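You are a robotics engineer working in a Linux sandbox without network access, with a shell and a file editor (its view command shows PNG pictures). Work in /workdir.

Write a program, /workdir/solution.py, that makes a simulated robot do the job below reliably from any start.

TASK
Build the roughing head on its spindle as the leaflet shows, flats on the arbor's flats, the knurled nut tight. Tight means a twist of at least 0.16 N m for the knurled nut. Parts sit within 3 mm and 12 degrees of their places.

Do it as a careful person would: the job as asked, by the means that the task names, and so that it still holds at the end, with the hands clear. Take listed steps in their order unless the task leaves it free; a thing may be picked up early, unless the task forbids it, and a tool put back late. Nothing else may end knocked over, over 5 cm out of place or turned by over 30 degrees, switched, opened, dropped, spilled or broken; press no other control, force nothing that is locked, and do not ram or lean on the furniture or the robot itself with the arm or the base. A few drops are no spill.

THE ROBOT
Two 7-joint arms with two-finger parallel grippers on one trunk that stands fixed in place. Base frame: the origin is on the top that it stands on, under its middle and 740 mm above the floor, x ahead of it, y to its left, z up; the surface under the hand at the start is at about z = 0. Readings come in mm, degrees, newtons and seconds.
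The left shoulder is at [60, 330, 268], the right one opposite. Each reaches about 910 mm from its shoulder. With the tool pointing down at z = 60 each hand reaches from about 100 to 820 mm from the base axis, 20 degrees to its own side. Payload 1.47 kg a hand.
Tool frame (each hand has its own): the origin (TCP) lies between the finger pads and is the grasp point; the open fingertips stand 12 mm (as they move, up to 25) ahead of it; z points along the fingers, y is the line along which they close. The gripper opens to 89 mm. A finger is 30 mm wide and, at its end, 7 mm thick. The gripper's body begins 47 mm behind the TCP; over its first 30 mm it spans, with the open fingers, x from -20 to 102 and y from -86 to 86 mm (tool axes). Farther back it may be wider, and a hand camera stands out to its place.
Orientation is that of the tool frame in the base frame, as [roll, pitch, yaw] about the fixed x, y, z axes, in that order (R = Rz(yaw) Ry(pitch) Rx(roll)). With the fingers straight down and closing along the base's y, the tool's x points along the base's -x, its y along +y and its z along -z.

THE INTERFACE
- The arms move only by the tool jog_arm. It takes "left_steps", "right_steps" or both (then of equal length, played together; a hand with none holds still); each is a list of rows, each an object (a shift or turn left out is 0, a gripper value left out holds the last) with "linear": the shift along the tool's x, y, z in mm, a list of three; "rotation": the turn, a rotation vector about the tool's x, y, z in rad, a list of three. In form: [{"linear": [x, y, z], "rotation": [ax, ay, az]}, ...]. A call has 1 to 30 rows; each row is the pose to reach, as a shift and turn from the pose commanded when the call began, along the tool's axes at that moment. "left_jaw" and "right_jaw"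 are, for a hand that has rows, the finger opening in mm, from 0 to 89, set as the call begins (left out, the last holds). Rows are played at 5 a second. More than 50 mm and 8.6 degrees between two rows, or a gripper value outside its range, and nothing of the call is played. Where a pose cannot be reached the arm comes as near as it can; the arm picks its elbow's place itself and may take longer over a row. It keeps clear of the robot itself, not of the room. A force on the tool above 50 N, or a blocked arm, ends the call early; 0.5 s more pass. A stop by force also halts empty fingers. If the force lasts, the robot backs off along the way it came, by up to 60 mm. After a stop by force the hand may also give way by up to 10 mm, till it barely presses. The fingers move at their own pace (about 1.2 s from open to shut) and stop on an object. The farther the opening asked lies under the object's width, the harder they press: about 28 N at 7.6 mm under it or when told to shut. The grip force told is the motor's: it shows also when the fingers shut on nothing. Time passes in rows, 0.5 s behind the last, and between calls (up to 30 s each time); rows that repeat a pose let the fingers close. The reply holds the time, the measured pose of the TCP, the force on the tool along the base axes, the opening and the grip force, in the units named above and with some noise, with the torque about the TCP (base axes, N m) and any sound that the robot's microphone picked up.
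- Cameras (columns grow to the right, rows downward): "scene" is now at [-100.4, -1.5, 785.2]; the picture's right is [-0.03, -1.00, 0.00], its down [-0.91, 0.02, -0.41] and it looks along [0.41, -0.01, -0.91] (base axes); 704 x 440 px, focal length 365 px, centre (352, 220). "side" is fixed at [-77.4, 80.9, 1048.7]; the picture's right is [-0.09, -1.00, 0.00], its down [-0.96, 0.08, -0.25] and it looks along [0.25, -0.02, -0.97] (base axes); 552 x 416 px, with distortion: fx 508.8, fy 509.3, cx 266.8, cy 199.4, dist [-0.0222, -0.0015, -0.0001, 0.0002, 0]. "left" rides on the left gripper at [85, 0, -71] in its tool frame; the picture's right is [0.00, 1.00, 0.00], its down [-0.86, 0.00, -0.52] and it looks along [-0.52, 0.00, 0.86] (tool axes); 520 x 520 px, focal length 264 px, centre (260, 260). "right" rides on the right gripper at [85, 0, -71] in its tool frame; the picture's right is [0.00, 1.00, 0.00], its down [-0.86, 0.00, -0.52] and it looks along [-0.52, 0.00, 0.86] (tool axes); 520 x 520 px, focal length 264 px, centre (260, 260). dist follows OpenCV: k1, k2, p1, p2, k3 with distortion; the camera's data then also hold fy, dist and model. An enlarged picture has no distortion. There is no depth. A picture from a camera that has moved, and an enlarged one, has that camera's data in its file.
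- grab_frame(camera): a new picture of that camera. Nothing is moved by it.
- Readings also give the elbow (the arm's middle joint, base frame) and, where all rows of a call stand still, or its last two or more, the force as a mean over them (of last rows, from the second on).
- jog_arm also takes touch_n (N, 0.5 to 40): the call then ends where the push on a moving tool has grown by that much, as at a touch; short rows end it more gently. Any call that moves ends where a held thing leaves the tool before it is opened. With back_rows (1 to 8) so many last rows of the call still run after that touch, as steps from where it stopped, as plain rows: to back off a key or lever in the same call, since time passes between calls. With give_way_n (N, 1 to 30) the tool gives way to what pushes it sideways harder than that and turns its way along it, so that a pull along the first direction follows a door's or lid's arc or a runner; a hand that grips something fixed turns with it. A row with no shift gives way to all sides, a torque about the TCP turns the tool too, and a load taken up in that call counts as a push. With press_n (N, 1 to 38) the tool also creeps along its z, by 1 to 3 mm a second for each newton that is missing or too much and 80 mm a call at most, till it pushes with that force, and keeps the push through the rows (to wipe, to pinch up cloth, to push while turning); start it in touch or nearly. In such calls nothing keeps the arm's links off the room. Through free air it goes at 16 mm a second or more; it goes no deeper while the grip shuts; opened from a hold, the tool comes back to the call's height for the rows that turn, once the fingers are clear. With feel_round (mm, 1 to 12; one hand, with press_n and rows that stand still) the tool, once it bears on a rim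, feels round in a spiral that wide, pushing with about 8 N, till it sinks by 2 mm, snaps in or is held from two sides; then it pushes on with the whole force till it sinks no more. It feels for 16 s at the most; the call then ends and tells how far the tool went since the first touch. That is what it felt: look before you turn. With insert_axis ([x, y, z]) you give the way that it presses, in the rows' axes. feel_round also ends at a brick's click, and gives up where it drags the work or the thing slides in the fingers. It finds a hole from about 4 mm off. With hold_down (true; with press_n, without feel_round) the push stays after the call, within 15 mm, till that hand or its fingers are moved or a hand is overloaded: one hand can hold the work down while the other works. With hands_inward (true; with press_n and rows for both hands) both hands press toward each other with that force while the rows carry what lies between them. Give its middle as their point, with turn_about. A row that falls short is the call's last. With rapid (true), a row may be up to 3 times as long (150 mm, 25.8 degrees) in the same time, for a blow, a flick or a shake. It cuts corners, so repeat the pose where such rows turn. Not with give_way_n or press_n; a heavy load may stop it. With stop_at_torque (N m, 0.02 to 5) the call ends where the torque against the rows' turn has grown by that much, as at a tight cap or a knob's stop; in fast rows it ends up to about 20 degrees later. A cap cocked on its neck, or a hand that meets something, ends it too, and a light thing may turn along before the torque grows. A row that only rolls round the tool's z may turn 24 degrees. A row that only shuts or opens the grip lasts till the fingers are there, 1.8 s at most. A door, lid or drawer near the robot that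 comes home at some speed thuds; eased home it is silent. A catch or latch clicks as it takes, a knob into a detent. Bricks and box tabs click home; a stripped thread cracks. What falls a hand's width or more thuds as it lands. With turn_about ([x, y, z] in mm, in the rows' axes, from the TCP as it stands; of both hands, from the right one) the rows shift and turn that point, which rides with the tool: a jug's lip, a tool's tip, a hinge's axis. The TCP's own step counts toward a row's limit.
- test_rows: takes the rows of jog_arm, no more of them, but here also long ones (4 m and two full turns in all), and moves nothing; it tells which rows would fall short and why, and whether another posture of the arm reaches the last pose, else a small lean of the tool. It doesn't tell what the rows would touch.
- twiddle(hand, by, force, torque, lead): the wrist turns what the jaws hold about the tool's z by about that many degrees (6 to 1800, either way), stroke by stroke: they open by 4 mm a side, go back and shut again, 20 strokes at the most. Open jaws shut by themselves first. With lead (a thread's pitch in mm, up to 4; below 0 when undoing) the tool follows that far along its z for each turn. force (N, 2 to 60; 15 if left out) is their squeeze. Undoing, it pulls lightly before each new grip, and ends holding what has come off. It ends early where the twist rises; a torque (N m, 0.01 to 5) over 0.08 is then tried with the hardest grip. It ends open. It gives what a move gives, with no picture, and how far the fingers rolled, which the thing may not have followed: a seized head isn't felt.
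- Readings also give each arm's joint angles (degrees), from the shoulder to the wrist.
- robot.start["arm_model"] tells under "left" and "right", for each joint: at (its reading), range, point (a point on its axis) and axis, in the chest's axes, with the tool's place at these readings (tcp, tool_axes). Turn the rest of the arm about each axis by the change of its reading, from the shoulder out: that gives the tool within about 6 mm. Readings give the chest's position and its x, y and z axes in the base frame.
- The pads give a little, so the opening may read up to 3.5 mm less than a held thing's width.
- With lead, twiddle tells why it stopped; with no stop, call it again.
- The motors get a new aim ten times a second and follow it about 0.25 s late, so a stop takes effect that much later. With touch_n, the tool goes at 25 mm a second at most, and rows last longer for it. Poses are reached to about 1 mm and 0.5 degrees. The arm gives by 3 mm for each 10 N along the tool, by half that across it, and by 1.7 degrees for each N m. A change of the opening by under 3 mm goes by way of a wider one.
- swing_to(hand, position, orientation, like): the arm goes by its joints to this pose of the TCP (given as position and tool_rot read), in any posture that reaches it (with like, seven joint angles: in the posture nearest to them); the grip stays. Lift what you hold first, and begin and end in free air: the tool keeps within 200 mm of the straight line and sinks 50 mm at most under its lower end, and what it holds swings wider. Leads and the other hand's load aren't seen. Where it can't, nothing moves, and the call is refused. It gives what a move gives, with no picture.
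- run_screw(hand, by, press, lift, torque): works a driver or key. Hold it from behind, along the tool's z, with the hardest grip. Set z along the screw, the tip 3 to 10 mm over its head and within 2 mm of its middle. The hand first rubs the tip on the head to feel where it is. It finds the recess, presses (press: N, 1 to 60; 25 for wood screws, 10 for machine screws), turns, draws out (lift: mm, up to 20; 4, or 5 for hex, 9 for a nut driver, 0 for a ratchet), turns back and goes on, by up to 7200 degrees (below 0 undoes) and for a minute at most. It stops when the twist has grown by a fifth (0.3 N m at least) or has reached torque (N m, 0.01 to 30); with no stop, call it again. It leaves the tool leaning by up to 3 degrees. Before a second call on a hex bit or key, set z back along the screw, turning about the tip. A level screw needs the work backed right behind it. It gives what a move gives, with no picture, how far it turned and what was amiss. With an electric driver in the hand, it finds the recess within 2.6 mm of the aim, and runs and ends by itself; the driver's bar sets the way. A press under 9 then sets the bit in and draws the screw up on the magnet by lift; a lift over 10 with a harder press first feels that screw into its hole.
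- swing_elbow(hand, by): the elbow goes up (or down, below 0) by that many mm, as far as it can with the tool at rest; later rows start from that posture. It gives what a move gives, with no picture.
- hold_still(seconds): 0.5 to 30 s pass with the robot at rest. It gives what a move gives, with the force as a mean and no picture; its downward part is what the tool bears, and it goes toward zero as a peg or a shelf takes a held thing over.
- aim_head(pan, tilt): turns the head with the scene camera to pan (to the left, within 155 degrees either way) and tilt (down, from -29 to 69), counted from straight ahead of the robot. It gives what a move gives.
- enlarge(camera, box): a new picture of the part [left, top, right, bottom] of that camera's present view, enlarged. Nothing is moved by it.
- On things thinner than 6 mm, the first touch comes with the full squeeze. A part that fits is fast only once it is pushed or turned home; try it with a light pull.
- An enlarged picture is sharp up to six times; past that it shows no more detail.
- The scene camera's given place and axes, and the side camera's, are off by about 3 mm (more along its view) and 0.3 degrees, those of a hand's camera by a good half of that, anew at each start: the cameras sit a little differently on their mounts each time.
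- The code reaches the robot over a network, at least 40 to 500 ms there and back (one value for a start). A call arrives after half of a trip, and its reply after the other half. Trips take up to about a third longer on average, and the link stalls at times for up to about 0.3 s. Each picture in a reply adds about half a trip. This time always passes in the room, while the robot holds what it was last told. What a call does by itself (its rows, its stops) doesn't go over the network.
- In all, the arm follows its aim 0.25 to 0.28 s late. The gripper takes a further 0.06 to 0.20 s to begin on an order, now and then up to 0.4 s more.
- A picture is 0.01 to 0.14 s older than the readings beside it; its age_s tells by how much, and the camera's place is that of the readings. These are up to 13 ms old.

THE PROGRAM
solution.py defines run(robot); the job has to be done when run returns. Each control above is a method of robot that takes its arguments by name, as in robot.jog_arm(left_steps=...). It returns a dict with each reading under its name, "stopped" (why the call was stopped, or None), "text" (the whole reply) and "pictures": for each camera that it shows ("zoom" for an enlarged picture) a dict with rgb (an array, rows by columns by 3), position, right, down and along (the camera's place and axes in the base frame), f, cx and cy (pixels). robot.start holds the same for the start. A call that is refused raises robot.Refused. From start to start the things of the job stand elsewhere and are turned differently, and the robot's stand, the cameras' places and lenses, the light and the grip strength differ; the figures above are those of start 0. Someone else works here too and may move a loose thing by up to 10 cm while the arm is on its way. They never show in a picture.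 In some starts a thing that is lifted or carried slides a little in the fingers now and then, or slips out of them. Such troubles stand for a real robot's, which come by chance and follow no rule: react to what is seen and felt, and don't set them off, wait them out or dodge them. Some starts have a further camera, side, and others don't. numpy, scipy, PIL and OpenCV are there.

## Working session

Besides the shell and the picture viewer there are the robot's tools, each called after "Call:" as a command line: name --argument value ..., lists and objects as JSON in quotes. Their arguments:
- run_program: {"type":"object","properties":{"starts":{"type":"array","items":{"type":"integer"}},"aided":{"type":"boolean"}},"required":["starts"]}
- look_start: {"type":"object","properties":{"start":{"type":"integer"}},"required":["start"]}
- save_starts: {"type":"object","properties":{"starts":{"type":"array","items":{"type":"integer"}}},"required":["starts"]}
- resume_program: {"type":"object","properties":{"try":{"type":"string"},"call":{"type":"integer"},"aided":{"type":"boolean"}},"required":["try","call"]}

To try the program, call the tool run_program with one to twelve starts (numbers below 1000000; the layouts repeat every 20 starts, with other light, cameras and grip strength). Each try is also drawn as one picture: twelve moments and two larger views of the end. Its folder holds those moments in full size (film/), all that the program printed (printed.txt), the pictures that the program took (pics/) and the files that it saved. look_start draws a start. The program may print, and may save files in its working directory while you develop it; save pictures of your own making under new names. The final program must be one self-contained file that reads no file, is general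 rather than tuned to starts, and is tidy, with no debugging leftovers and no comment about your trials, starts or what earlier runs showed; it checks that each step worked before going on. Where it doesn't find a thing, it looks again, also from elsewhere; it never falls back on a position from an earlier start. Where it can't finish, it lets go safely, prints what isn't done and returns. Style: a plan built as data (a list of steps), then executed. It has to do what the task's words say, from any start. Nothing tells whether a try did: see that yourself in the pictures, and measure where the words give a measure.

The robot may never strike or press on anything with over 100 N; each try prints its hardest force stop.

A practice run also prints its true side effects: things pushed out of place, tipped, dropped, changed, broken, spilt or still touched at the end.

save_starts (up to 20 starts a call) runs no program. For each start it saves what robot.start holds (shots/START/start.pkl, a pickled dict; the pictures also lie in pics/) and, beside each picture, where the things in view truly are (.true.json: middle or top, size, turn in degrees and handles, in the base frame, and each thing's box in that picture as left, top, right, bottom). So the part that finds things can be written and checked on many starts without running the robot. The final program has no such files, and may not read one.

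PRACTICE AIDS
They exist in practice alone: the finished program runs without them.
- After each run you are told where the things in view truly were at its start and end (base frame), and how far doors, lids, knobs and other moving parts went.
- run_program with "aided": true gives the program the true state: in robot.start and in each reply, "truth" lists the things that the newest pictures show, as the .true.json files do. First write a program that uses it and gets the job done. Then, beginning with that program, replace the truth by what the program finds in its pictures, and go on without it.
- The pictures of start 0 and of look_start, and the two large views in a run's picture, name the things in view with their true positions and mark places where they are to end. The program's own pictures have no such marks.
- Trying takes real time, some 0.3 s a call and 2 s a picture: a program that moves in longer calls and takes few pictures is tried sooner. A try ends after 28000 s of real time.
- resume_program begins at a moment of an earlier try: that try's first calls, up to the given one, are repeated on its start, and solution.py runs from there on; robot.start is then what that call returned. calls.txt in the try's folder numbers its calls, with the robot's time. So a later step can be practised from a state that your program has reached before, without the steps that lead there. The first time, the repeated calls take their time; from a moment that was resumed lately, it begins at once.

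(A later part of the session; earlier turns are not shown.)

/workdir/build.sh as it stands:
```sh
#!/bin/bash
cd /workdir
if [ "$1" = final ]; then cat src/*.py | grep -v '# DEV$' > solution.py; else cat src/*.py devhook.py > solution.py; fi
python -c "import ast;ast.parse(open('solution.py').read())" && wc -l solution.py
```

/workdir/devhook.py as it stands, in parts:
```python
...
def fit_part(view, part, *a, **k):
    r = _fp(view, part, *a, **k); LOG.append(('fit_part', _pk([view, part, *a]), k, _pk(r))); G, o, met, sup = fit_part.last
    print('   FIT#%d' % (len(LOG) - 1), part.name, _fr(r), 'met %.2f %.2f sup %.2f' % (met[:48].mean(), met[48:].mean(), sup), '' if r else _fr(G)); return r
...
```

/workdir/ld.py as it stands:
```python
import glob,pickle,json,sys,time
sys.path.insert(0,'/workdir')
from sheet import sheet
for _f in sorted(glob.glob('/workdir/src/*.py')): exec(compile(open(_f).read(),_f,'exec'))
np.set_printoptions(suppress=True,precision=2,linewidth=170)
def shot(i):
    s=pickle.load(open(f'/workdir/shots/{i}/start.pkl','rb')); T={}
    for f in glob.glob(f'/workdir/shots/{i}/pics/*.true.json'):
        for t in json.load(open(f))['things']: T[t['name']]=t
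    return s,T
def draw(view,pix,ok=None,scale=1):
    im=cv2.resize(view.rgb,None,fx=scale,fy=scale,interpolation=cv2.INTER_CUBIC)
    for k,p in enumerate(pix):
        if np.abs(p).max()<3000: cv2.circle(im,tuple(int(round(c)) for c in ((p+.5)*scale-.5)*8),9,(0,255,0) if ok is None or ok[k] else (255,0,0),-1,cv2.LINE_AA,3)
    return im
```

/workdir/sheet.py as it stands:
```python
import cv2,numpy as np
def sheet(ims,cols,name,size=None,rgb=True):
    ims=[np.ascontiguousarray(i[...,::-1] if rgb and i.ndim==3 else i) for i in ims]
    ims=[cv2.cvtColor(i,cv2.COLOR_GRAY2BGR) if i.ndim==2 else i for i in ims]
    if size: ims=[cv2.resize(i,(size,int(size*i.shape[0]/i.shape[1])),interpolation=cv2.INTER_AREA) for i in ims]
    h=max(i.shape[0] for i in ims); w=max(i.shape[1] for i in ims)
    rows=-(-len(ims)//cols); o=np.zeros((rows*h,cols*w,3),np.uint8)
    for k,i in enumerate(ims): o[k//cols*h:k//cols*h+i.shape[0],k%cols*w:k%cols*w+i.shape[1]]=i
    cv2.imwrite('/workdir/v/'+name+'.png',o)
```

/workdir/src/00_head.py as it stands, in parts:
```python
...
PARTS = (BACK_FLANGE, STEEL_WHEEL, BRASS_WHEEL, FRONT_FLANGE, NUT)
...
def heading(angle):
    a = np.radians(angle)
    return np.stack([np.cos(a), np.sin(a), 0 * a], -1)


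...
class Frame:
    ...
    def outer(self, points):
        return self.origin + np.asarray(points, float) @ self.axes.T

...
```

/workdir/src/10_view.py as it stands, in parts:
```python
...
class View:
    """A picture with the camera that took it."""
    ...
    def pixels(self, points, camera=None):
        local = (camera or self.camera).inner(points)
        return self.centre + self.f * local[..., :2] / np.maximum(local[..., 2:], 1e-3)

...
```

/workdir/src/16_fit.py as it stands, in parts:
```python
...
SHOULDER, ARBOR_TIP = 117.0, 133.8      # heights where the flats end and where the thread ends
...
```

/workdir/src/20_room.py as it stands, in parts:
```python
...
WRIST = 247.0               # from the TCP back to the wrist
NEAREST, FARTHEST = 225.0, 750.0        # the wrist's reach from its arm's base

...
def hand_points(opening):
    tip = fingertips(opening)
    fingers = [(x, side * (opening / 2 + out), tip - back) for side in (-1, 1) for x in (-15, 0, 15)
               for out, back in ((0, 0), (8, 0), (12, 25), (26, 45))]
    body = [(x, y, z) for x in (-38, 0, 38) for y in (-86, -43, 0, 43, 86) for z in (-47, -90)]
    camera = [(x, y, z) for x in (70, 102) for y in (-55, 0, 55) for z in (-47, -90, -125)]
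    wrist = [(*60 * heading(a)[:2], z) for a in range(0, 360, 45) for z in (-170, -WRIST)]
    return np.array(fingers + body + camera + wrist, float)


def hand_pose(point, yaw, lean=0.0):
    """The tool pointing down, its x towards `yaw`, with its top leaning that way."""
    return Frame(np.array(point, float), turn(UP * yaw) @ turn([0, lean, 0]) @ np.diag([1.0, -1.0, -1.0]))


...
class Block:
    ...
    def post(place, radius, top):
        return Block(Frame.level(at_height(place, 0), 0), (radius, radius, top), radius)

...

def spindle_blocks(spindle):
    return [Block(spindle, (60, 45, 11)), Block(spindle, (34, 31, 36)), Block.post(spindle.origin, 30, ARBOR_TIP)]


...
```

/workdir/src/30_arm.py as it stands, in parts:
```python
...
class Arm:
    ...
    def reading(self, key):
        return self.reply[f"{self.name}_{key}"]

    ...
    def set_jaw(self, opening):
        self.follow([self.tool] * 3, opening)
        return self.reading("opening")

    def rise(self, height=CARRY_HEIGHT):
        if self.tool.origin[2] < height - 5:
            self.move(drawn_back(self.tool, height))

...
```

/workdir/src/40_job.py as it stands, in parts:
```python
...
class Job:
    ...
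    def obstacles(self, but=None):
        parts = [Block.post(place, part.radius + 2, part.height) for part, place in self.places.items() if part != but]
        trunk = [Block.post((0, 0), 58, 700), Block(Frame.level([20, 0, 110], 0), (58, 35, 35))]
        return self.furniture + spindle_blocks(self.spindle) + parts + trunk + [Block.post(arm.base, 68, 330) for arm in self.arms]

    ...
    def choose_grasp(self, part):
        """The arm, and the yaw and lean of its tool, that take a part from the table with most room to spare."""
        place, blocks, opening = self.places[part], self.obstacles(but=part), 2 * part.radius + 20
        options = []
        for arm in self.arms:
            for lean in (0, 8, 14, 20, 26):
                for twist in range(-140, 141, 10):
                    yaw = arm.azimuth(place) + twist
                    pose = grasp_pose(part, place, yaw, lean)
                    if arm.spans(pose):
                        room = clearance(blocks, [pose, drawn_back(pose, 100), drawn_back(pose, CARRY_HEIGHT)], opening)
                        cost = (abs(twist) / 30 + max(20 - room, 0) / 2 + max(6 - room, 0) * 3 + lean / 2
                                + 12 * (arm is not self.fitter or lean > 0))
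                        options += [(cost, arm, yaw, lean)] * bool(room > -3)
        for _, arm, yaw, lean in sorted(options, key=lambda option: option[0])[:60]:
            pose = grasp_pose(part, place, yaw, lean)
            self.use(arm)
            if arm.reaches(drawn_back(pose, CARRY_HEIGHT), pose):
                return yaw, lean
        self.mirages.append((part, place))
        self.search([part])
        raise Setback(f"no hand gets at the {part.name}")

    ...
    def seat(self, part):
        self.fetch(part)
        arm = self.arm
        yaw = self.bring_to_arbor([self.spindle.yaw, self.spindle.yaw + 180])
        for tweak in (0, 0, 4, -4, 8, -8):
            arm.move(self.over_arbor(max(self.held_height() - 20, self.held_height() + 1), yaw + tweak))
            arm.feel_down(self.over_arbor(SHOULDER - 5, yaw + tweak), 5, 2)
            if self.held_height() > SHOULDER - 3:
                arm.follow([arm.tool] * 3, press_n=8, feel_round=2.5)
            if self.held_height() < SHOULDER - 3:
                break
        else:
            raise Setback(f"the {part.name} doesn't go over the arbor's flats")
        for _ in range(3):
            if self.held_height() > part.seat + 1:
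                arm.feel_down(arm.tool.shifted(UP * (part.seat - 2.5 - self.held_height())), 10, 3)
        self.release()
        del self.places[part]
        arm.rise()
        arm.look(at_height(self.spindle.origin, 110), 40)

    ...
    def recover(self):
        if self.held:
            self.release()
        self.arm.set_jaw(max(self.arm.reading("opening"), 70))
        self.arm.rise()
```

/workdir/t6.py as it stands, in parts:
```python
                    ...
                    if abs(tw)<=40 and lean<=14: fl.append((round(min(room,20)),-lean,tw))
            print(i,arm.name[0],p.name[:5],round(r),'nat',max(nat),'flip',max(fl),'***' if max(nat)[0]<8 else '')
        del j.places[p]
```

View /workdir/v/a.png

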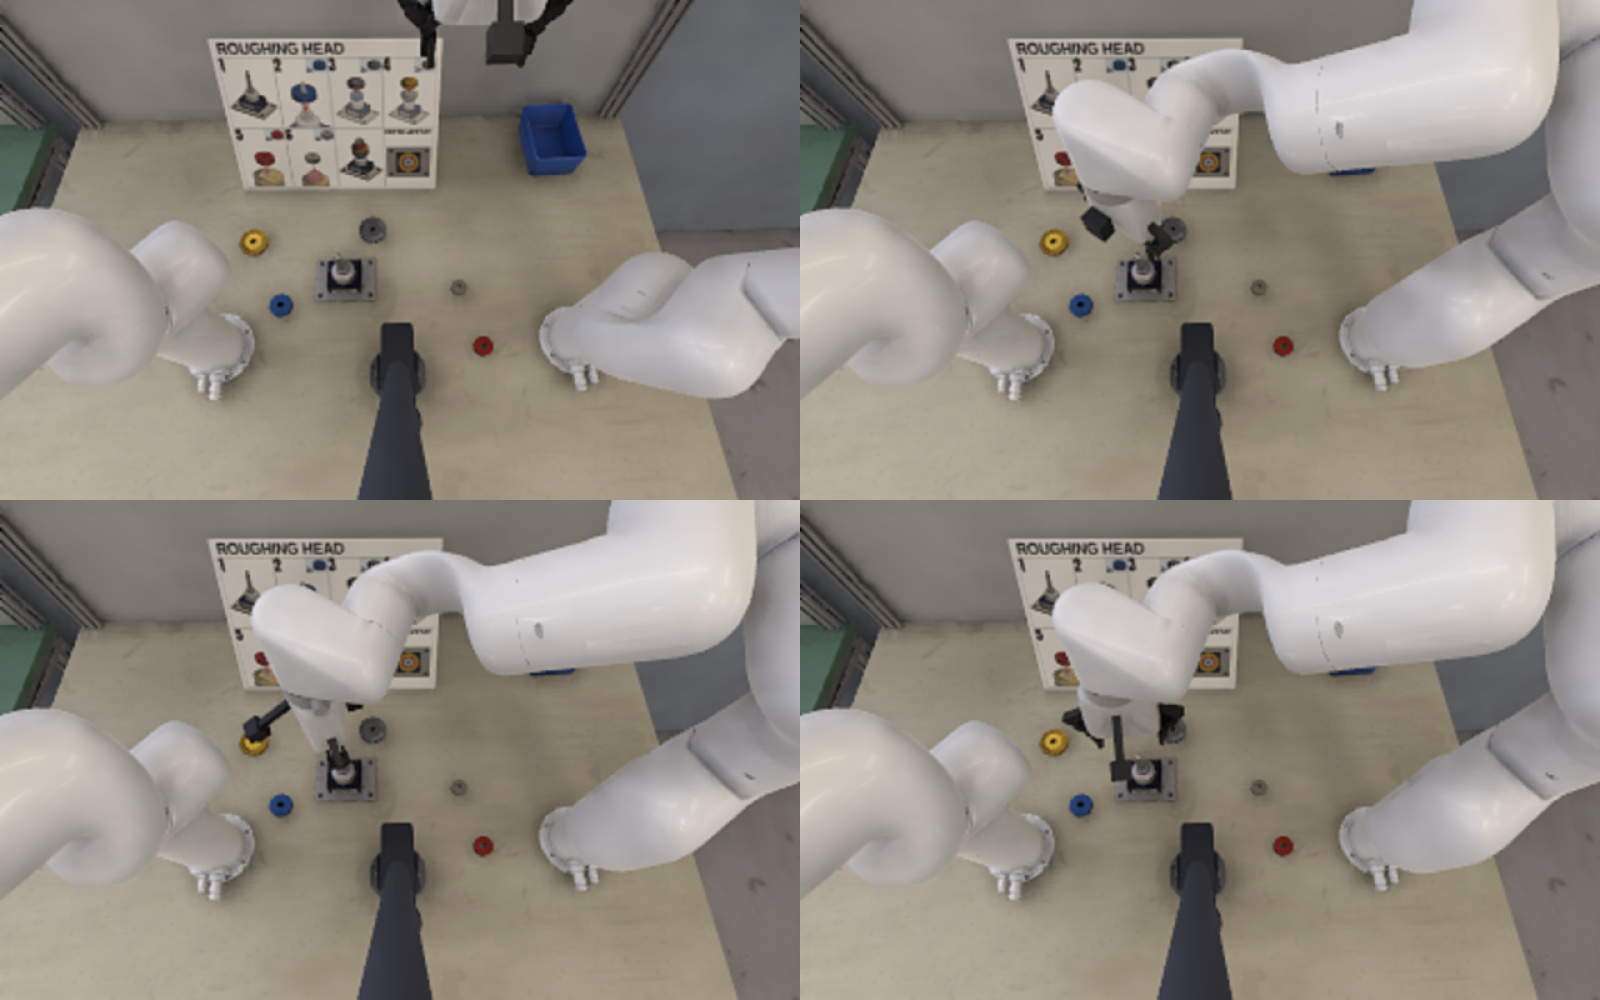

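```bash
cd /workdir; python - <<'E'
s=open('src/20_room.py').read()
a=s.index('    body = [(x'); b=s.index('def hand_pose')
s=s[:a]+'''    links = [(x, y, z) for x in (-20, 0, 20) for y in np.linspace(-86, 86, 9) for z in (-47, -77)]
    body = [(x, y, z) for x in (-40, 40) for y in np.linspace(-62, 62, 7) for z in (-77, -120)]
    camera = [(x, y, z) for x in (62, 82, 102) for y in (-21, 0, 21) for z in (-57, -78, -100)]
    wrist = [(*60 * heading(a)[:2], z) for a in range(0, 360, 45) for z in (-170, -WRIST)]
    return np.array(fingers + links + body + camera + wrist, float)


'''+s[b:]
s=s.replace('''def spindle_blocks(spindle):
    return [Block(spindle, (60, 45, 11)), Block(spindle, (34, 31, 36)), Block.post(spindle.origin, 30, ARBOR_TIP)]
''','''def spindle_blocks(spindle, built):
    posts = [(24, 60), (13, ARBOR_TIP)] + [(part.radius + 1, part.seat + part.height) for part in built]
    return [Block(spindle, (60, 45, 11)), Block(spindle, (34, 31, 36))] + [Block.post(spindle.origin, *post) for post in posts]
''').replace("NEAREST, FARTHEST = 225.0","NEAREST, FARTHEST = 220.0")
open('src/20_room.py','w').write(s)
s=open('src/40_job.py').read()
s=s.replace("spindle_blocks(self.spindle)","spindle_blocks(self.spindle, self.built)").replace("        del self.places[part]\n","        del self.places[part]\n        self.built.append(part)\n")
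s=s.replace("(0, 8, 14, 20, 26)","(0, 8, 14, 20, 26, 32)").replace('''        self.arm.set_jaw(max(self.arm.reading("opening"), 70))
        self.arm.rise()''','''        if self.arm:
            self.arm.set_jaw(max(self.arm.reading("opening"), 70))
            self.arm.rise()''')
open('src/40_job.py','w').write(s)
s=open('t6.py').read().replace("del j.places[p]","del j.places[p]; j.built.append(p)").replace("w>=218","w>=220").replace("print(i,arm","if max(nat)[0]<16 or max(nat)[1]<-20: print(i,arm")
open('t6.py','w').write(s)
E
python t6.py; ./build.sh
```

```text
0 l back  132 nat (15, -26, 50) flip (20, -8, 20) 
0 r front 170 nat (19, -26, -70) flip (20, 0, -20) 
1 r back  132 nat (20, -26, -20) flip (20, -8, 20) 
3 r steel 124 nat (20, -26, 30) flip (20, -8, 20) 
3 r front 212 nat (13, -8, 50) flip (15, 0, -20) 
4 r steel 217 nat (-1, -32, -100) flip (-7, 0, -30) ***
6 l brass 137 nat (9, -20, -20) flip (18, -8, -20) 
8 r steel 121 nat (20, -26, 30) flip (20, -14, 20) 
18 l brass 157 nat (15, -32, -50) flip (20, 0, 0) 
1084 solution.py
```

Call:
run_program --starts '[0]'

```text
start 0: the program ran to its end; ended at 299 s after 201 calls; force stops 0; side effects: none; picture: runs/012_start0/film.png
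truly, at the start (base frame, mm): back flange middle [139.0, 224.0, 6.0], turned -109.0 degrees; steel wire wheel middle [299.0, 47.0, 7.0], turned -162.0 degrees; brass wire wheel middle [275.0, 293.0, 7.0], turned -64.0 degrees; front flange middle [51.0, -160.0, 6.0], turned 101.0 degrees; knurled nut middle [166.0, -123.0, 8.0], turned 132.0 degrees; leaflet middle [497.0, 119.0, 133.0], turned -91.0 degrees
truly, at the end (base frame, mm): back flange middle [190.0, 100.0, 76.0], turned -90.0 degrees; steel wire wheel middle [190.0, 100.0, 88.0], turned -90.0 degrees; brass wire wheel middle [190.0, 99.0, 101.0], turned -90.0 degrees; front flange middle [190.0, 100.0, 113.0], turned 88.0 degrees; knurled nut middle [166.0, -123.0, 8.0], turned 132.0 degrees; leaflet middle [497.0, 119.0, 133.0], turned -91.0 degrees; parts bin middle [500.0, -350.0, 35.0], turned -87.0 degrees
1] F [-0.4, -0.7, 0.0] Tz 0.01 o 50.0 
   SIGHT#23 knurl 0.94 [ 166. -124.]
  275.1 r jog_a n3 {} [ 165.9 -124.7   82.2] tw-0 err [-0.1 -0.7  4.1] F [-0.4, -0.4, 0.2] Tz 0.01 o 50.0 
   FIT#24 knurled nut [ 165.74 -122.55   16.02] yaw 0.2 tilt [0.01 0.01] met 0.85 1.00 sup 1.17 
> grip knurled nut  
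  277.9 r jog_a n7 {'touch_n': 7} [ 164.6 -123.6   59.6] tw-0 err [-1.14 -1.05 31.48] F [-0.6, 0.1, 0.4] Tz -0.01 o 50.0 
SETBACK the fingers met something over the knurled nut
> recover
  279.5 r jog_a n3 {'jaw': 70.0} [ 165.5 -123.6   59.9] tw-0 err [0.9 0.  0.3] F [-0.8, -0.6, -0.4] Tz -0.02 o 70.1 
  280.7 r jog_a n3 {} [ 165.5 -123.4  187.6] tw-0 err [-0.59 -0.48  2.6 ] F [-0.1, 0.4, -0.4] Tz -0.02 o 70.1 
> screw_on
> choose_grasp knurled nut
   grasp right (np.float64(62.98073695096094), 0)
  283.7 r jog_a n1 {'jaw': 50.0} [ 167.2 -122.3  183.3] tw0 err [ 1.46  0.25 -1.7 ] F [0.0, -0.2, 0.3] Tz -0.03 o 50.1 
   SIGHT#25 knurl 0.93 [ 165.74 -124.55]
  285.1 r jog_a n3 {} [ 164.2 -124.3   76.2] tw-0 err [-1.54  0.25 -1.9 ] F [0.4, -0.6, -0.9] Tz 0.0 o 50.1 
   FIT#26 knurled nut [ 165.63 -122.64   16.02] yaw 0.5 tilt [0.   0.01] met 0.88 1.00 sup 1.14 
> grip knurled nut  
  286.5 r jog_a n7 {'touch_n': 7} [ 164.3 -124.1   71.6] tw-0 err [-1.33 -1.46 43.48] F [0.0, -0.7, 0.6] Tz 0.01 o 50.1 
SETBACK the fingers met something over the knurled nut
> recover
  288.1 r jog_a n3 {'jaw': 70.0} [ 164.3 -124.1   71.6] tw-0 err [0. 0. 0.] F [0.5, 0.6, -0.3] Tz 0.01 o 69.9 
  289.3 r jog_a n3 {} [ 163.7 -123.9  183.6] tw-0 err [-0.33  0.29 -1.4 ] F [-0.3, -0.3, -0.5] Tz -0.04 o 69.9 
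> screw_on
> choose_grasp knurled nut
   grasp right (np.float64(62.99437245209526), 0)
  292.6 r jog_a n1 {'jaw': 50.0} [ 166.3 -123.2  185.5] tw-0 err [ 0.67 -0.56  0.5 ] F [0.0, -0.8, 0.0] Tz 0.03 o 49.9 
   SIGHT#27 knurl 0.93 [ 167.63 -120.64]
  294.0 r jog_a n3 {} [ 167.4 -119.7   78.3] tw0 err [-0.23  0.94  0.2 ] F [0.6, 0.0, 0.1] Tz 0.02 o 49.9 
   FIT#28 knurled nut [ 165.59 -122.56   16.01] yaw 0.4 tilt [0.   0.01] met 0.79 1.00 sup 1.26 
> grip knurled nut  
  296.0 r jog_a n7 {'touch_n': 7} [ 167.4 -122.1   57.7] tw0 err [ 1.81  0.46 29.59] F [0.2, -0.5, 0.9] Tz -0.01 o 49.9 
SETBACK the fingers met something over the knurled nut
> recover
  297.6 r jog_a n3 {'jaw': 70.0} [ 167.2 -121.7   57.8] tw0 err [-0.2  0.4  0.1] F [0.2, -0.1, 0.3] Tz -0.02 o 70.1 
  299.0 r jog_a n4 {} [ 170.4 -122.5  184.8] tw1 err [ 3.5 -0.7 -0.2] F [-0.1, 0.6, 0.2] Tz 0.01 o 70.1 
cpu 38.576879848
```

```bash
cd /workdir; sed -i 's/jog_a //; s/ *F \[/ F[/; s/, /,/g; s/  */ /g' runs/012_start0/printed.txt; sed -n '16,175p' runs/012_start0/printed.txt | cut -c1-250 | grep -v -e '^> cho' -e '^> measure_h'
```

```text
> seat back flange
 unreachable right [140. 226. 24.8] tw-110 lean0
 unreachable right [140. 226. 24.8] tw-120 lean0
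 unreachable right [140. 226. 24.8] tw-140 lean0
 unreachable right [141.03 225.45 26.66] tw-110 lean8
 unreachable right [140.92 225.27 26.66] tw-120 lean8
 unreachable right [140. 226. 24.8] tw-130 lean0
 unreachable right [141.99 225.35 27.72] tw-100 lean14
 unreachable right [141.11 225.63 26.66] tw-100 lean8
 unreachable right [141.84 225.01 27.72] tw-110 lean14
 unreachable right [141.64 224.71 27.72] tw-120 lean14
 unreachable right [140.78 225.13 26.66] tw-130 lean8
 unreachable right [142.07 225.7 27.72] tw-90 lean14
 unreachable right [142.7 224.55 28.49] tw-110 lean20
 unreachable right [143.03 225.56 28.49] tw-90 lean20
 unreachable right [140. 226. 24.8] tw-100 lean0
 unreachable right [142.91 225.04 28.49] tw-100 lean20
 unreachable right [143.06 226.1 28.49] tw-80 lean20
 48.6 r n24 {} [ 277.8 -349. 414.8] tw31 err [-1.41 -1.43 -0.61] F[-0.5,-0.1,0.1] Tz 0.01 o 88.9 
 51.6 r n12 {} [ 213.9 -512.7 500.7] tw0 err [-0.27 1.25 0.7 ] F[0.7,0.4,-0.7] Tz 0.0 o 88.9 
 grasp left (np.float64(-2.370163261087626),26)
 54.5 l n11 {'jaw': 64.0} [218.8 222.7 183.9] tw32 err [-1.36 0.02 -1.1 ] F[1.0,0.1,0.3] Tz 0.01 o 63.8 
 SIGHT#3 back 1.06 [140. 222.]
 55.9 l n3 {} [170. 221.6 80.2] tw42 err [1.51 0.78 1.23] F[-0.2,-1.1,-0.3] Tz 0.02 o 63.8 
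 FIT#4 back flange None met 0.33 0.81 sup 1.67 [137.73 224.63 11.02] yaw 72.4 tilt [ 0.03 -0. ]
 57.6 l n3 {} [217.7 219.1 184.8] tw33 err [-3.85 -0.98 -0.2 ] F[0.1,-0.2,-0.1] Tz 0.01 o 63.8 
 61.5 l n11 {} [216.1 513.5 499.4] tw0 err [ 1.93 -0.25 -0.6 ] F[0.0,0.2,-0.2] Tz 0.0 o 63.8 
 unreachable right [140. 222. 24.8] tw-110 lean0
 unreachable right [140. 222. 24.8] tw-120 lean0
 unreachable right [140. 222. 24.8] tw-130 lean0
 unreachable right [140. 222. 24.8] tw-140 lean0
 unreachable right [140. 222. 24.8] tw-100 lean0
 unreachable right [141.03 221.44 26.66] tw-110 lean8
 unreachable right [140.92 221.27 26.66] tw-120 lean8
 unreachable right [141.11 221.63 26.66] tw-100 lean8
 unreachable right [141.98 221.35 27.72] tw-100 lean14
 unreachable right [141.84 221.01 27.72] tw-110 lean14
 unreachable right [141.64 220.71 27.72] tw-120 lean14
 unreachable right [142.07 221.7 27.72] tw-90 lean14
 unreachable right [141.16 221.83 26.66] tw-90 lean8
 unreachable right [140.78 221.12 26.66] tw-130 lean8
 grasp right (np.float64(-28.255011835798143),20)
 68.3 r n20 {'jaw': 64.0} [196.6 193. 184.5] tw-104 err [ 3.72 -0.58 -0.5 ] F[-0.8,-0.1,-0.8] Tz -0.02 o 63.9 
 SIGHT#5 back 1.08 [140. 224.]
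 70.5 r n3 {} [158.4 213.7 80.1] tw-108 err [-0.33 -0.23 1.61] F[0.7,-0.9,0.6] Tz 0.0 o 63.9 
 FIT#6 back flange [137.92 225.28 11. ] yaw 71.5 tilt [-0.01 0.02] met 1.00 0.94 sup 1.77 
> grip back flange 
 73.8 r n7 {'touch_n': 7} [140.5 223.4 25.8] tw-110 err [-0.12 -0.42 -2.69] F[0.3,-0.8,0.1] Tz 0.0 o 63.9 
 75.6 r n3 {'jaw': 32.0} [141. 223.5 27.6] tw-110 err [0.5 0.1 1.8] F[0.0,-0.9,3.0] Tz 0.03 o 44.0 
 77.0 r n4 {} [191.1 197.8 184.1] tw-104 err [-0.07 1.31 -0.9 ] F[0.3,1.2,-1.0] Tz 0.04 o 44.0 
> set_down
 81.1 r n15 {} [328. 219. 184.1] tw0 err [-0.98 -1.11 -0.9 ] F[0.8,-0.5,0.0] Tz 0.0 o 44.0 
 82.6 r n4 {} [307.5 167.7 54.2] tw0 err [ 3.6 -1.19 1.6 ] F[0.3,-0.6,-0.5] Tz -0.03 o 44.0 
 85.2 r n10 {'touch_n': 4} [302.4 170. 27.7] tw-0 err [-1.5 1.11 1.1 ] F[-0.4,-0.1,2.6] Tz 0.03 o 44.0 
 86.8 r n3 {'jaw': 60.0} [301.6 169. 25.9] tw-0 err [-0.8 -1. -1.8] F[0.8,0.5,-0.2] Tz 0.02 o 59.7 
 89.2 r n5 {} [324.7 220.2 184. ] tw-0 err [-2.06 -0.61 -1. ] F[0.3,0.4,-1.1] Tz -0.02 o 59.7 
 grasp right (np.float64(64.14022155139354),0)
 93.0 r n4 {'jaw': 64.0} [300.9 165.9 185.4] tw-0 err [ 0.13 -0.94 0.4 ] F[-0.6,0.6,0.0] Tz 0.0 o 63.8 
 SIGHT#7 back 1.07 [300.77 168.84]
 94.4 r n3 {} [301. 170.4 74.8] tw-0 err [0.23 1.56 0. ] F[0.8,0.6,0.4] Tz 0.0 o 63.8 
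 FIT#8 back flange [300.75 168.58 11. ] yaw 164.2 tilt [-0. -0.01] met 0.98 0.78 sup 1.67 
> grip back flange 
 97.6 r n7 {'touch_n': 7} [302.6 167.6 25.4] tw0 err [ 1.85 -0.98 0.6 ] F[-0.4,0.1,0.2] Tz 0.02 o 63.8 
 99.4 r n3 {'jaw': 32.0} [302.5 167.7 25.6] tw0 err [-0.1 0.1 0.2] F[0.3,0.0,-0.3] Tz 0.02 o 44.2 
 100.8 r n4 {} [300.9 166. 185.4] tw0 err [-1.35 -1.82 0.4 ] F[0.4,0.6,-0.4] Tz 0.03 o 44.2 
 103.9 r n12 {} [190.6 99.7 183.7] tw-83 err [ 1.32 0.88 -1.7 ] F[-0.4,0.3,-1.1] Tz 0.0 o 43.8 
 FIT#9 back flange [188.33 100.7 165.98] yaw 90.5 tilt [-0.45 0.26] met 0.98 0.94 sup 1.40 
 held [-2.37 0.47 18.13] tilt [-0.49 -0.21]
 105.3 r n1 {} [191.7 100.6 166.4] tw-83 err [-0.52 -0.07 0.49] F[0.1,0.3,-0.7] Tz -0.01 o 43.8 
 106.1 r n1 {} [192.3 100.9 167.4] tw-84 err [ 0.08 0.23 -0. ] F[0.0,-1.4,-0.4] Tz -0.02 o 43.8 
 108.0 r n14 {'touch_n': 5} [192.5 101.2 160.4] tw-84 err [ 0.28 0.53 19.29] F[-0.4,0.3,0.0] Tz 0.02 o 43.8 stopped in row 7 (right hand): TOUCH
 114.2 r n3 {'press_n': 8,'feel_round': 2.5} [190.8 100.4 97.9] tw-84 err [ -1.7 -0.8 -62.5] F[0.6,-0.7,0.2] Tz 0.0 o 43.8 stopped in row 3 (right hand): it sank and bears again,or is held from two sides; the commanded pose is now the measured one th
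 115.8 r n3 {'jaw': 60.0} [190.8 100.4 97.8] tw-84 err [ 0. 0. -0.1] F[-0.3,0.4,-0.1] Tz -0.02 o 59.6 
 117.0 r n3 {} [190.9 102.1 186.6] tw-84 err [0.19 1.37 1.6 ] F[-0.5,0.6,-0.4] Tz -0.01 o 59.6 
> seat steel wire wheel
 grasp right (np.float64(27.80024711383905),0)
 121.0 r n6 {'jaw': 78.0} [297.9 46.1 182.6] tw-30 err [-0.1 -1.9 -2.4] F[0.0,-0.2,0.2] Tz 0.02 o 77.6 
 SIGHT#10 steel 1.04 [298. 46.]
 122.5 r n3 {} [299.4 45.5 71.7] tw-30 err [ 1.4 -0.5 -0.8] F[-0.2,-0.3,0.4] Tz 0.02 o 77.6 
 FIT#11 steel wire wheel [297.99 47.57 13. ] yaw 16.0 tilt [0. 0.01] met 0.85 0.81 sup 1.75 
> grip steel wire wheel 
 125.7 r n7 {'touch_n': 7} [298.1 48.4 23.2] tw-30 err [0.11 0.83 0.7 ] F[-0.9,-0.3,-0.6] Tz -0.02 o 77.6 
 127.5 r n3 {'jaw': 46.0} [297.8 48.7 23.5] tw-30 err [-0.3 0.3 0.3] F[-1.1,0.0,1.5] Tz 0.0 o 57.9 
 128.9 r n4 {} [295.5 46.9 186.2] tw-30 err [-1.8 -1.54 1.2 ] F[-0.2,0.7,0.3] Tz 0.02 o 57.9 
 132.0 r n12 {} [189. 102.3 182.6] tw28 err [ 0.48 1.43 -0.7 ] F[0.2,-0.5,-0.6] Tz 0.0 o 57.4 
 FIT#12 steel wire wheel [188.79 103.06 171.6 ] yaw 88.2 tilt [-0.39 0.33] met 1.00 0.88 sup 1.54 
 held [ 0. 0.5 10.88] tilt [ 0.48 -0.4 ]
 133.2 r n1 {} [189.9 100.4 160.2] tw30 err [ 0.64 -0.15 -0.48] F[0.3,0.1,-0.6] Tz 0.0 o 57.4 
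 134.0 r n1 {} [189.8 100.8 161.3] tw30 err [0.54 0.25 0.1 ] F[-0.6,-0.6,-0.2] Tz 0.0 o 57.4 
 137.3 r n13 {'touch_n': 5} [189.4 100.7 139.8] tw30 err [0.14 0.15 3.92] F[2.1,-0.2,0.0] Tz 0.01 o 57.4 stopped in row 13 (right hand): TOUCH
 141.4 r n3 {'press_n': 8,'feel_round': 2.5} [189.7 100.2 104.8] tw30 err [ 0.3 -0.5 -35. ] F[0.0,-1.0,-0.3] Tz -0.01 o 57.4 stopped in row 3 (right hand): it sank and bears again,or is held from two sides; the commanded pose is now the measured one 
 143.0 r n3 {'jaw': 74.0} [189.7 100.2 104.8] tw30 err [0. 0. 0.] F[-0.8,0.4,0.3] Tz 0.0 o 74.1 
 144.1 r n2 {} [191.3 99.9 184.6] tw30 err [ 0.7 0.5 -0.4] F[0.0,-0.2,0.4] Tz 0.0 o 74.1 
> seat brass wire wheel
 unreachable right [276. 294. 22.5] tw0 lean0
 unreachable right [276. 294. 22.5] tw-10 lean0
 grasp right (np.float64(80.9011478022336),0)
 147.4 r n6 {'jaw': 78.0} [274.9 294.1 183.4] tw10 err [-1.1 0.1 -1.6] F[-0.5,0.5,0.4] Tz 0.02 o 77.6 
 SIGHT#13 brass 1.04 [276. 292.]
 148.8 r n3 {} [277.7 289.8 73.9] tw10 err [ 1.7 -2.2 1.4] F[0.4,0.2,0.2] Tz 0.01 o 77.6 
 FIT#14 brass wire wheel [274.79 293.11 13.01] yaw 116.3 tilt [-0. 0.01] met 0.96 0.75 sup 1.68 
> grip brass wire wheel 
 152.2 r n7 {'touch_n': 7} [273.4 295.5 22.6] tw10 err [-1.39 2.39 0.09] F[0.3,-0.1,0.4] Tz 0.05 o 77.6 
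 154.0 r n3 {'jaw': 46.0} [273.5 295.6 23. ] tw10 err [0.1 0.1 0.4] F[-0.2,-1.3,1.8] Tz 0.0 o 58.0 
 155.4 r n4 {} [274.5 296. 183.8] tw10 err [ 0.53 1.05 -1.2 ] F[-0.2,0.3,-0.9] Tz 0.03 o 58.0 
 156.6 r n6 {} [257.7 260.5 185.8] tw4 err [ 68.09 156.96 3. ] F[-0.8,0.1,0.1] Tz -0.01 o 46.0 stopped in row 3 (right hand): the held thing left the tool; the commanded pose is now the measured one heard: thud
SETBACK the part slipped out of the fingers
> recover
 158.2 r n3 {'jaw': 74.0} [258. 261. 185.8] tw4 err [0.3 0.5 0. ] F[-0.5,0.7,-0.1] Tz -0.01 o 74.2 
 159.4 r n3 {'jaw': 74.2} [258.1 261. 185.8] tw4 err [0.1 0. 0. ] F[-0.4,-1.0,-0.8] Tz -0.03 o 74.2 
> seat brass wire wheel
 grasp right (np.float64(70.97512857259159),0)
 162.0 r n1 {'jaw': 78.0} [276.2 293.4 185.4] tw0 err [1.41 0.29 0.4 ] F[-0.6,0.6,0.4] Tz -0.02 o 77.6 
 SIGHT#15 brass 1.05 [266.79 289.11]
 163.6 r n3 {} [265.6 287.1 71.3] tw-0 err [-1.19 -2.01 -1.2 ] F[0.8,-1.0,-0.6] Tz -0.03 o 77.6 
 FIT#16 brass wire wheel [265.17 291.02 13.01] yaw 108.7 tilt [-0.01 0.01] met 1.00 0.91 sup 1.59 
> grip brass wire wheel 
 167.0 r n7 {'touch_n': 7} [265.8 293.6 23.7] tw-1 err [0.63 2.58 1.19] F[-0.3,-0.8,0.3] Tz -0.01 o 77.6 
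 168.8 r n3 {'jaw': 46.0} [266. 293.2 23.9] tw-1 err [ 0.2 -0.4 0.2] F[0.2,0.2,0.2] Tz 0.01 o 58.1 
 170.3 r n4 {} [267.3 294.1 185.2] tw-1 err [0.41 0.91 0.2 ] F[0.1,-0.4,0.4] Tz 0.01 o 58.1 
 172.8 r n5 {} [190.2 102.1 183.8] tw-21 err [-0.95 -0.44 0.11] F[-0.6,0.5,-2.3] Tz -0.01 o 58.1 
 FIT#17 brass wire wheel [188.13 100.31 172.63] yaw 89.4 tilt [-0.56 0.56] met 0.94 0.94 sup 1.77 
 held [-3.01 0.3 11.19] tilt [ 0.08 -0.94]
 174.9 r n1 {} [189.8 102.7 160.7] tw-21 err [-1.59 -0.49 -0.3 ] F[-0.3,-0.7,-0.8] Tz 0.0 o 58.1 
 175.7 r n1 {} [190.8 103.9 161.6] tw-21 err [-0.59 0.71 -0.09] F[0.1,-0.2,-1.0] Tz -0.02 o 58.1 
 178.8 r n13 {'touch_n': 5} [192.7 103.4 140.3] tw-20 err [1.31 0.21 4.1 ] F[-1.3,-1.7,-0.7] Tz 0.03 o 58.1 stopped in row 13 (right hand): TOUCH
 197.7 r n3 {'press_n': 8,'feel_round': 2.5} [191.8 101.2 117.2] tw-20 err [ -0.9 -2.2 -23.1] F[-0.8,5.4,5.4] Tz -0.04 o 58.1 the right tool went since the first touch: [-0.2,-1.2,-0.9]
 199.7 r n3 {'jaw': 74.0} [191.8 101.3 117.2] tw-20 err [0. 0.1 0. ] F[0.1,-0.9,0.6] Tz -0.02 o 73.8 
 200.7 r n2 {} [192.3 97.2 180.9] tw-21 err [ 0.74 -3.39 -4.1 ] F[0.2,0.2,0.1] Tz 0.0 o 73.8 
> seat front flange
 207.6 r n21 {} [ 215.3 -512.7 498.4] tw-0 err [ 1.13 1.25 -1.6 ] F[0.1,-0.5,0.2] Tz 0.01 o 73.8 
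 unreachable left [ 50. -160. 25.6] tw-40 lean0
 unreachable left [ 50. -160. 25.6] tw-50 lean0
 grasp left (np.float64(-41.15768732965631),0)
 214.3 l n24 {'jaw': 56.0} [ 48.3 -161.3 185.9] tw50 err [-1.7 -1.3 0.9] F[0.0,0.0,0.5] Tz -0.01 o 55.9 
 SIGHT#18 front 1.05 [ 54. -160.]
 215.7 l n3 {} [ 54.5 -160. 75.4] tw49 err [ 0.5 0. -0.2] F[0.0,0.7,-0.2] Tz -0.01 o 55.9 
 FIT#19 front flange [ 51.22 -158.96 11.01] yaw 101.6 tilt [ 0.01 -0. ] met 0.58 0.78 sup 1.64 
> grip front flange 
 218.9 l n7 {'touch_n': 7} [ 49.7 -157.6 25.6] tw50 err [-1.52 1.36 -0.01] F[1.1,0.3,0.3] Tz 0.0 o 55.9 
 220.7 l n3 {'jaw': 24.0} [ 49.8 -157.7 25.6] tw50 err [ 0.1 -0.1 0. ] F[0.5,0.3,-0.1] Tz 0.0 o 35.8 
 222.9 l n4 {} [ 50.5 -159. 184.5] tw50 err [ 0.75 -2.09 -0.5 ] F[0.5,-0.2,-0.2] Tz -0.01 o 35.8 
> set_down
 225.7 l n5 {} [232.2 -58.5 184.1] tw0 err [-0.97 2.47 -0.9 ] F[-1.1,1.0,-0.3] Tz 0.03 o 35.8 
 227.8 l n4 {} [232.8 -61.8 50.1] tw0 err [-0.11 -0.08 -0.49] F[0.2,0.3,-0.5] Tz 0.0 o 35.8 
 230.2 l n9 {'touch_n': 4} [234.5 -61.7 25.7] tw-0 err [1.59 0.02 1.11] F[0.2,-0.1,0.3] Tz -0.03 o 35.8 
 231.8 l n3 {'jaw': 52.0} [234.5 -61.6 25.6] tw-0 err [ 0. 0.1 -0.1] F[0.5,0.4,-0.4] Tz 0.03 o 51.6 
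 233.3 l n4 {} [234.3 -60.5 185.1] tw-0 err [-0.49 0.37 0.1 ] F[0.9,-0.3,-0.7] Tz 0.0 o 51.6 
 240.1 l n21 {} [213.9 511.8 501.9] tw0 err [-0.27 -1.95 1.9 ] F[0.4,-0.4,-0.1] Tz -0.02 o 51.6 
```

```bash
cd /workdir; sed -n '176,215p' runs/012_start0/printed.txt | cut -c1-330 | grep -v -e '^> cho' -e '^> measure_h'; grep -n 'feel_round' runs/012_start0/printed.txt | cut -c130-; cat runs/012_start0/calls.txt | tail -12 | cut -c1-250
```

```text
 grasp right (np.float64(56.67088687556794),0)
 245.2 r n18 {'jaw': 56.0} [235.1 -65.9 183. ] tw0 err [-0.16 -2.46 -2. ] F[-0.3,-1.3,0.1] Tz 0.01 o 56.0 
 SIGHT#20 front 1.05 [235.26 -63.44]
 246.8 r n3 {} [232.8 -65.1 76.8] tw-0 err [-2.46 -1.66 1.2 ] F[-0.5,0.2,-0.5] Tz 0.01 o 56.0 
 FIT#21 front flange [234.72 -63.62 11. ] yaw 76.3 tilt [-0.01 -0. ] met 0.94 1.00 sup 1.65 
> grip front flange 
 250.7 r n7 {'touch_n': 7} [236.1 -61.8 25.4] tw-0 err [ 1.38 1.82 -0.2 ] F[1.2,0.3,-0.3] Tz 0.03 o 56.0 
 252.5 r n3 {'jaw': 24.0} [236.2 -61.8 25.5] tw-0 err [0.1 0. 0.1] F[-1.0,-0.6,0.7] Tz 0.01 o 35.6 
 254.1 r n4 {} [233.6 -61.4 185.8] tw-1 err [-1.99 1.33 0.8 ] F[1.7,0.0,0.4] Tz 0.03 o 35.6 
 255.8 r n5 {} [192.4 102.7 184.6] tw-3 err [ 1.73 -0.16 -0.7 ] F[-0.2,0.1,-0.9] Tz 0.0 o 35.6 
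 FIT#22 front flange [191.05 99.76 168.93] yaw 89.5 tilt [0.17 0.66] met 0.90 0.75 sup 1.69 
 held [-4.01 0.4 15.8 ] tilt [ 0.72 -0.21]
 257.1 r n1 {} [191.3 104.7 163.6] tw-3 err [ 0.67 0.26 -0.05] F[0.7,0.0,-0.9] Tz -0.01 o 35.6 
 257.9 r n1 {} [189.8 103.5 164.5] tw-3 err [-0.83 -0.94 -0.09] F[1.2,-0.2,-0.1] Tz 0.01 o 35.6 
 261.0 r n13 {'touch_n': 5} [190.9 104.5 142.4] tw-3 err [0.27 0.06 3.55] F[0.6,-0.8,0.2] Tz -0.01 o 35.6 stopped in row 13 (right hand): TOUCH
 266.0 r n3 {'press_n': 8,'feel_round': 2.5} [190.5 101.7 132. ] tw-4 err [ -0.4 -2.8 -10.4] F[-1.6,0.2,0.8] Tz -0.02 o 35.6 stopped in row 3 (right hand): it sank and bears again,or is held from two sides; the commanded pose is now the measured one the right tool went since the first touch: [-0.5,-2.8,-10.4]
 267.6 r n3 {'jaw': 52.0} [190.5 101.7 132. ] tw-4 err [0. 0. 0.] F[0.4,0.4,-0.3] Tz -0.01 o 52.0 
 268.6 r n2 {} [189.6 101.5 184.2] tw-4 err [-0.75 0.73 -0.8 ] F[-0.7,0.3,-0.8] Tz 0.0 o 52.0 
> screw_on
 grasp right (np.float64(62.54984697976947),0)
 272.5 r n6 {'jaw': 50.0} [ 169.9 -122.3 182.9] tw0 err [ 1.9 -0.3 -2.1] F[-0.4,-0.7,0.0] Tz 0.01 o 50.0 
 SIGHT#23 knurl 0.94 [ 166. -124.]
 275.1 r n3 {} [ 165.9 -124.7 82.2] tw-0 err [-0.1 -0.7 4.1] F[-0.4,-0.4,0.2] Tz 0.01 o 50.0 
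 FIT#24 knurled nut [ 165.74 -122.55 16.02] yaw 0.2 tilt [0.01 0.01] met 0.85 1.00 sup 1.17 
> grip knurled nut 
 277.9 r n7 {'touch_n': 7} [ 164.6 -123.6 59.6] tw-0 err [-1.14 -1.05 31.48] F[-0.6,0.1,0.4] Tz -0.01 o 50.0 
SETBACK the fingers met something over the knurled nut
> recover
 279.5 r n3 {'jaw': 70.0} [ 165.5 -123.6 59.9] tw-0 err [0.9 0. 0.3] F[-0.8,-0.6,-0.4] Tz -0.02 o 70.1 
 280.7 r n3 {} [ 165.5 -123.4 187.6] tw-0 err [-0.59 -0.48 2.6 ] F[-0.1,0.4,-0.4] Tz -0.02 o 70.1 
> screw_on
 grasp right (np.float64(62.98073695096094),0)
 283.7 r n1 {'jaw': 50.0} [ 167.2 -122.3 183.3] tw0 err [ 1.46 0.25 -1.7 ] F[0.0,-0.2,0.3] Tz -0.03 o 50.1 
 SIGHT#25 knurl 0.93 [ 165.74 -124.55]
 285.1 r n3 {} [ 164.2 -124.3 76.2] tw-0 err [-1.54 0.25 -1.9 ] F[0.4,-0.6,-0.9] Tz 0.0 o 50.1 
 FIT#26 knurled nut [ 165.63 -122.64 16.02] yaw 0.5 tilt [0. 0.01] met 0.88 1.00 sup 1.14 
> grip knurled nut 
pped in row 3 (right hand): it sank and bears again,or is held from two sides; the commanded pose is now the measured one the right tool went since the first touch: [-0.7,-0.5,-45.2]
stopped in row 3 (right hand): it sank and bears again,or is held from two sides; the commanded pose is now the measured one the right tool went since the first touch: [0.1,-0.4,-34.0]
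 the right tool went since the first touch: [-0.2,-1.2,-0.9]
stopped in row 3 (right hand): it sank and bears again,or is held from two sides; the commanded pose is now the measured one the right tool went since the first touch: [-0.5,-2.8,-10.4]
190 285.2 s enlarge
191 286.5 s jog_arm
192 288.1 s jog_arm
193 289.3 s jog_arm
194 291.3 s test_rows
195 292.6 s jog_arm
196 292.7 s enlarge
197 294.0 s jog_arm
198 294.1 s enlarge
199 296.0 s jog_arm
200 297.6 s jog_arm
201 299.0 s jog_arm
```

```bash
cd /workdir; cat >> ld.py <<'E'
def unpk(a):
    if isinstance(a,tuple) and a[0]=='view':
        p=dict(a[1]); p['rgb']=cv2.imdecode(p['jpg'],1); return View(p,a[2])
    if isinstance(a,tuple) and a[0]=='frame': return Frame(a[1],a[2])
    if isinstance(a,tuple) and a[0]=='part': return [p for p in PARTS if p.name==a[1]][0]
    if isinstance(a,list): return [unpk(b) for b in a]
    return a
def log(run):
    return pickle.load(open(glob.glob(f'/workdir/runs/{run:03d}_*/log.pkl')[0],'rb'))
def refit(e):
    a=unpk(e[1]); r=fit_part(*a,**e[2]); G,o,met,sup=fit_part.last
    return r,draw(a[0],a[0].pixels(G.outer(o))[:,0],met)
E
python - <<'E'
from ld import *
L=log(12); sheet([refit(L[k])[1] for k in (4,9,12,17,22,24)],3,'a')
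E
sed -n 176,186p runs/012_start0/calls.txt
cat > solution.py <<'E'
def run(robot):
    print(robot.start['text'])
    r=robot.jog_arm(right_steps=[dict(linear=[0,0,7.7*k]) for k in range(1,8)],touch_n=7); print(r['text'])
    z=r['right_position'][2]
    print(robot.test_rows(right_steps=[dict(linear=[0,0,(z-28)*k/4]) for k in range(1,5)])['text'])
    r=robot.jog_arm(right_steps=[dict(linear=[0,0,(z-28)*k/4]) for k in range(1,5)]); print(r['text'])
E
```

```text
176 268.6 s jog_arm
177 268.7 s enlarge
178 270.6 s test_rows
179 272.5 s jog_arm
180 272.6 s enlarge
181 275.1 s jog_arm
182 275.2 s enlarge
183 277.9 s jog_arm
184 279.5 s jog_arm
185 280.7 s jog_arm
186 282.4 s test_rows
```

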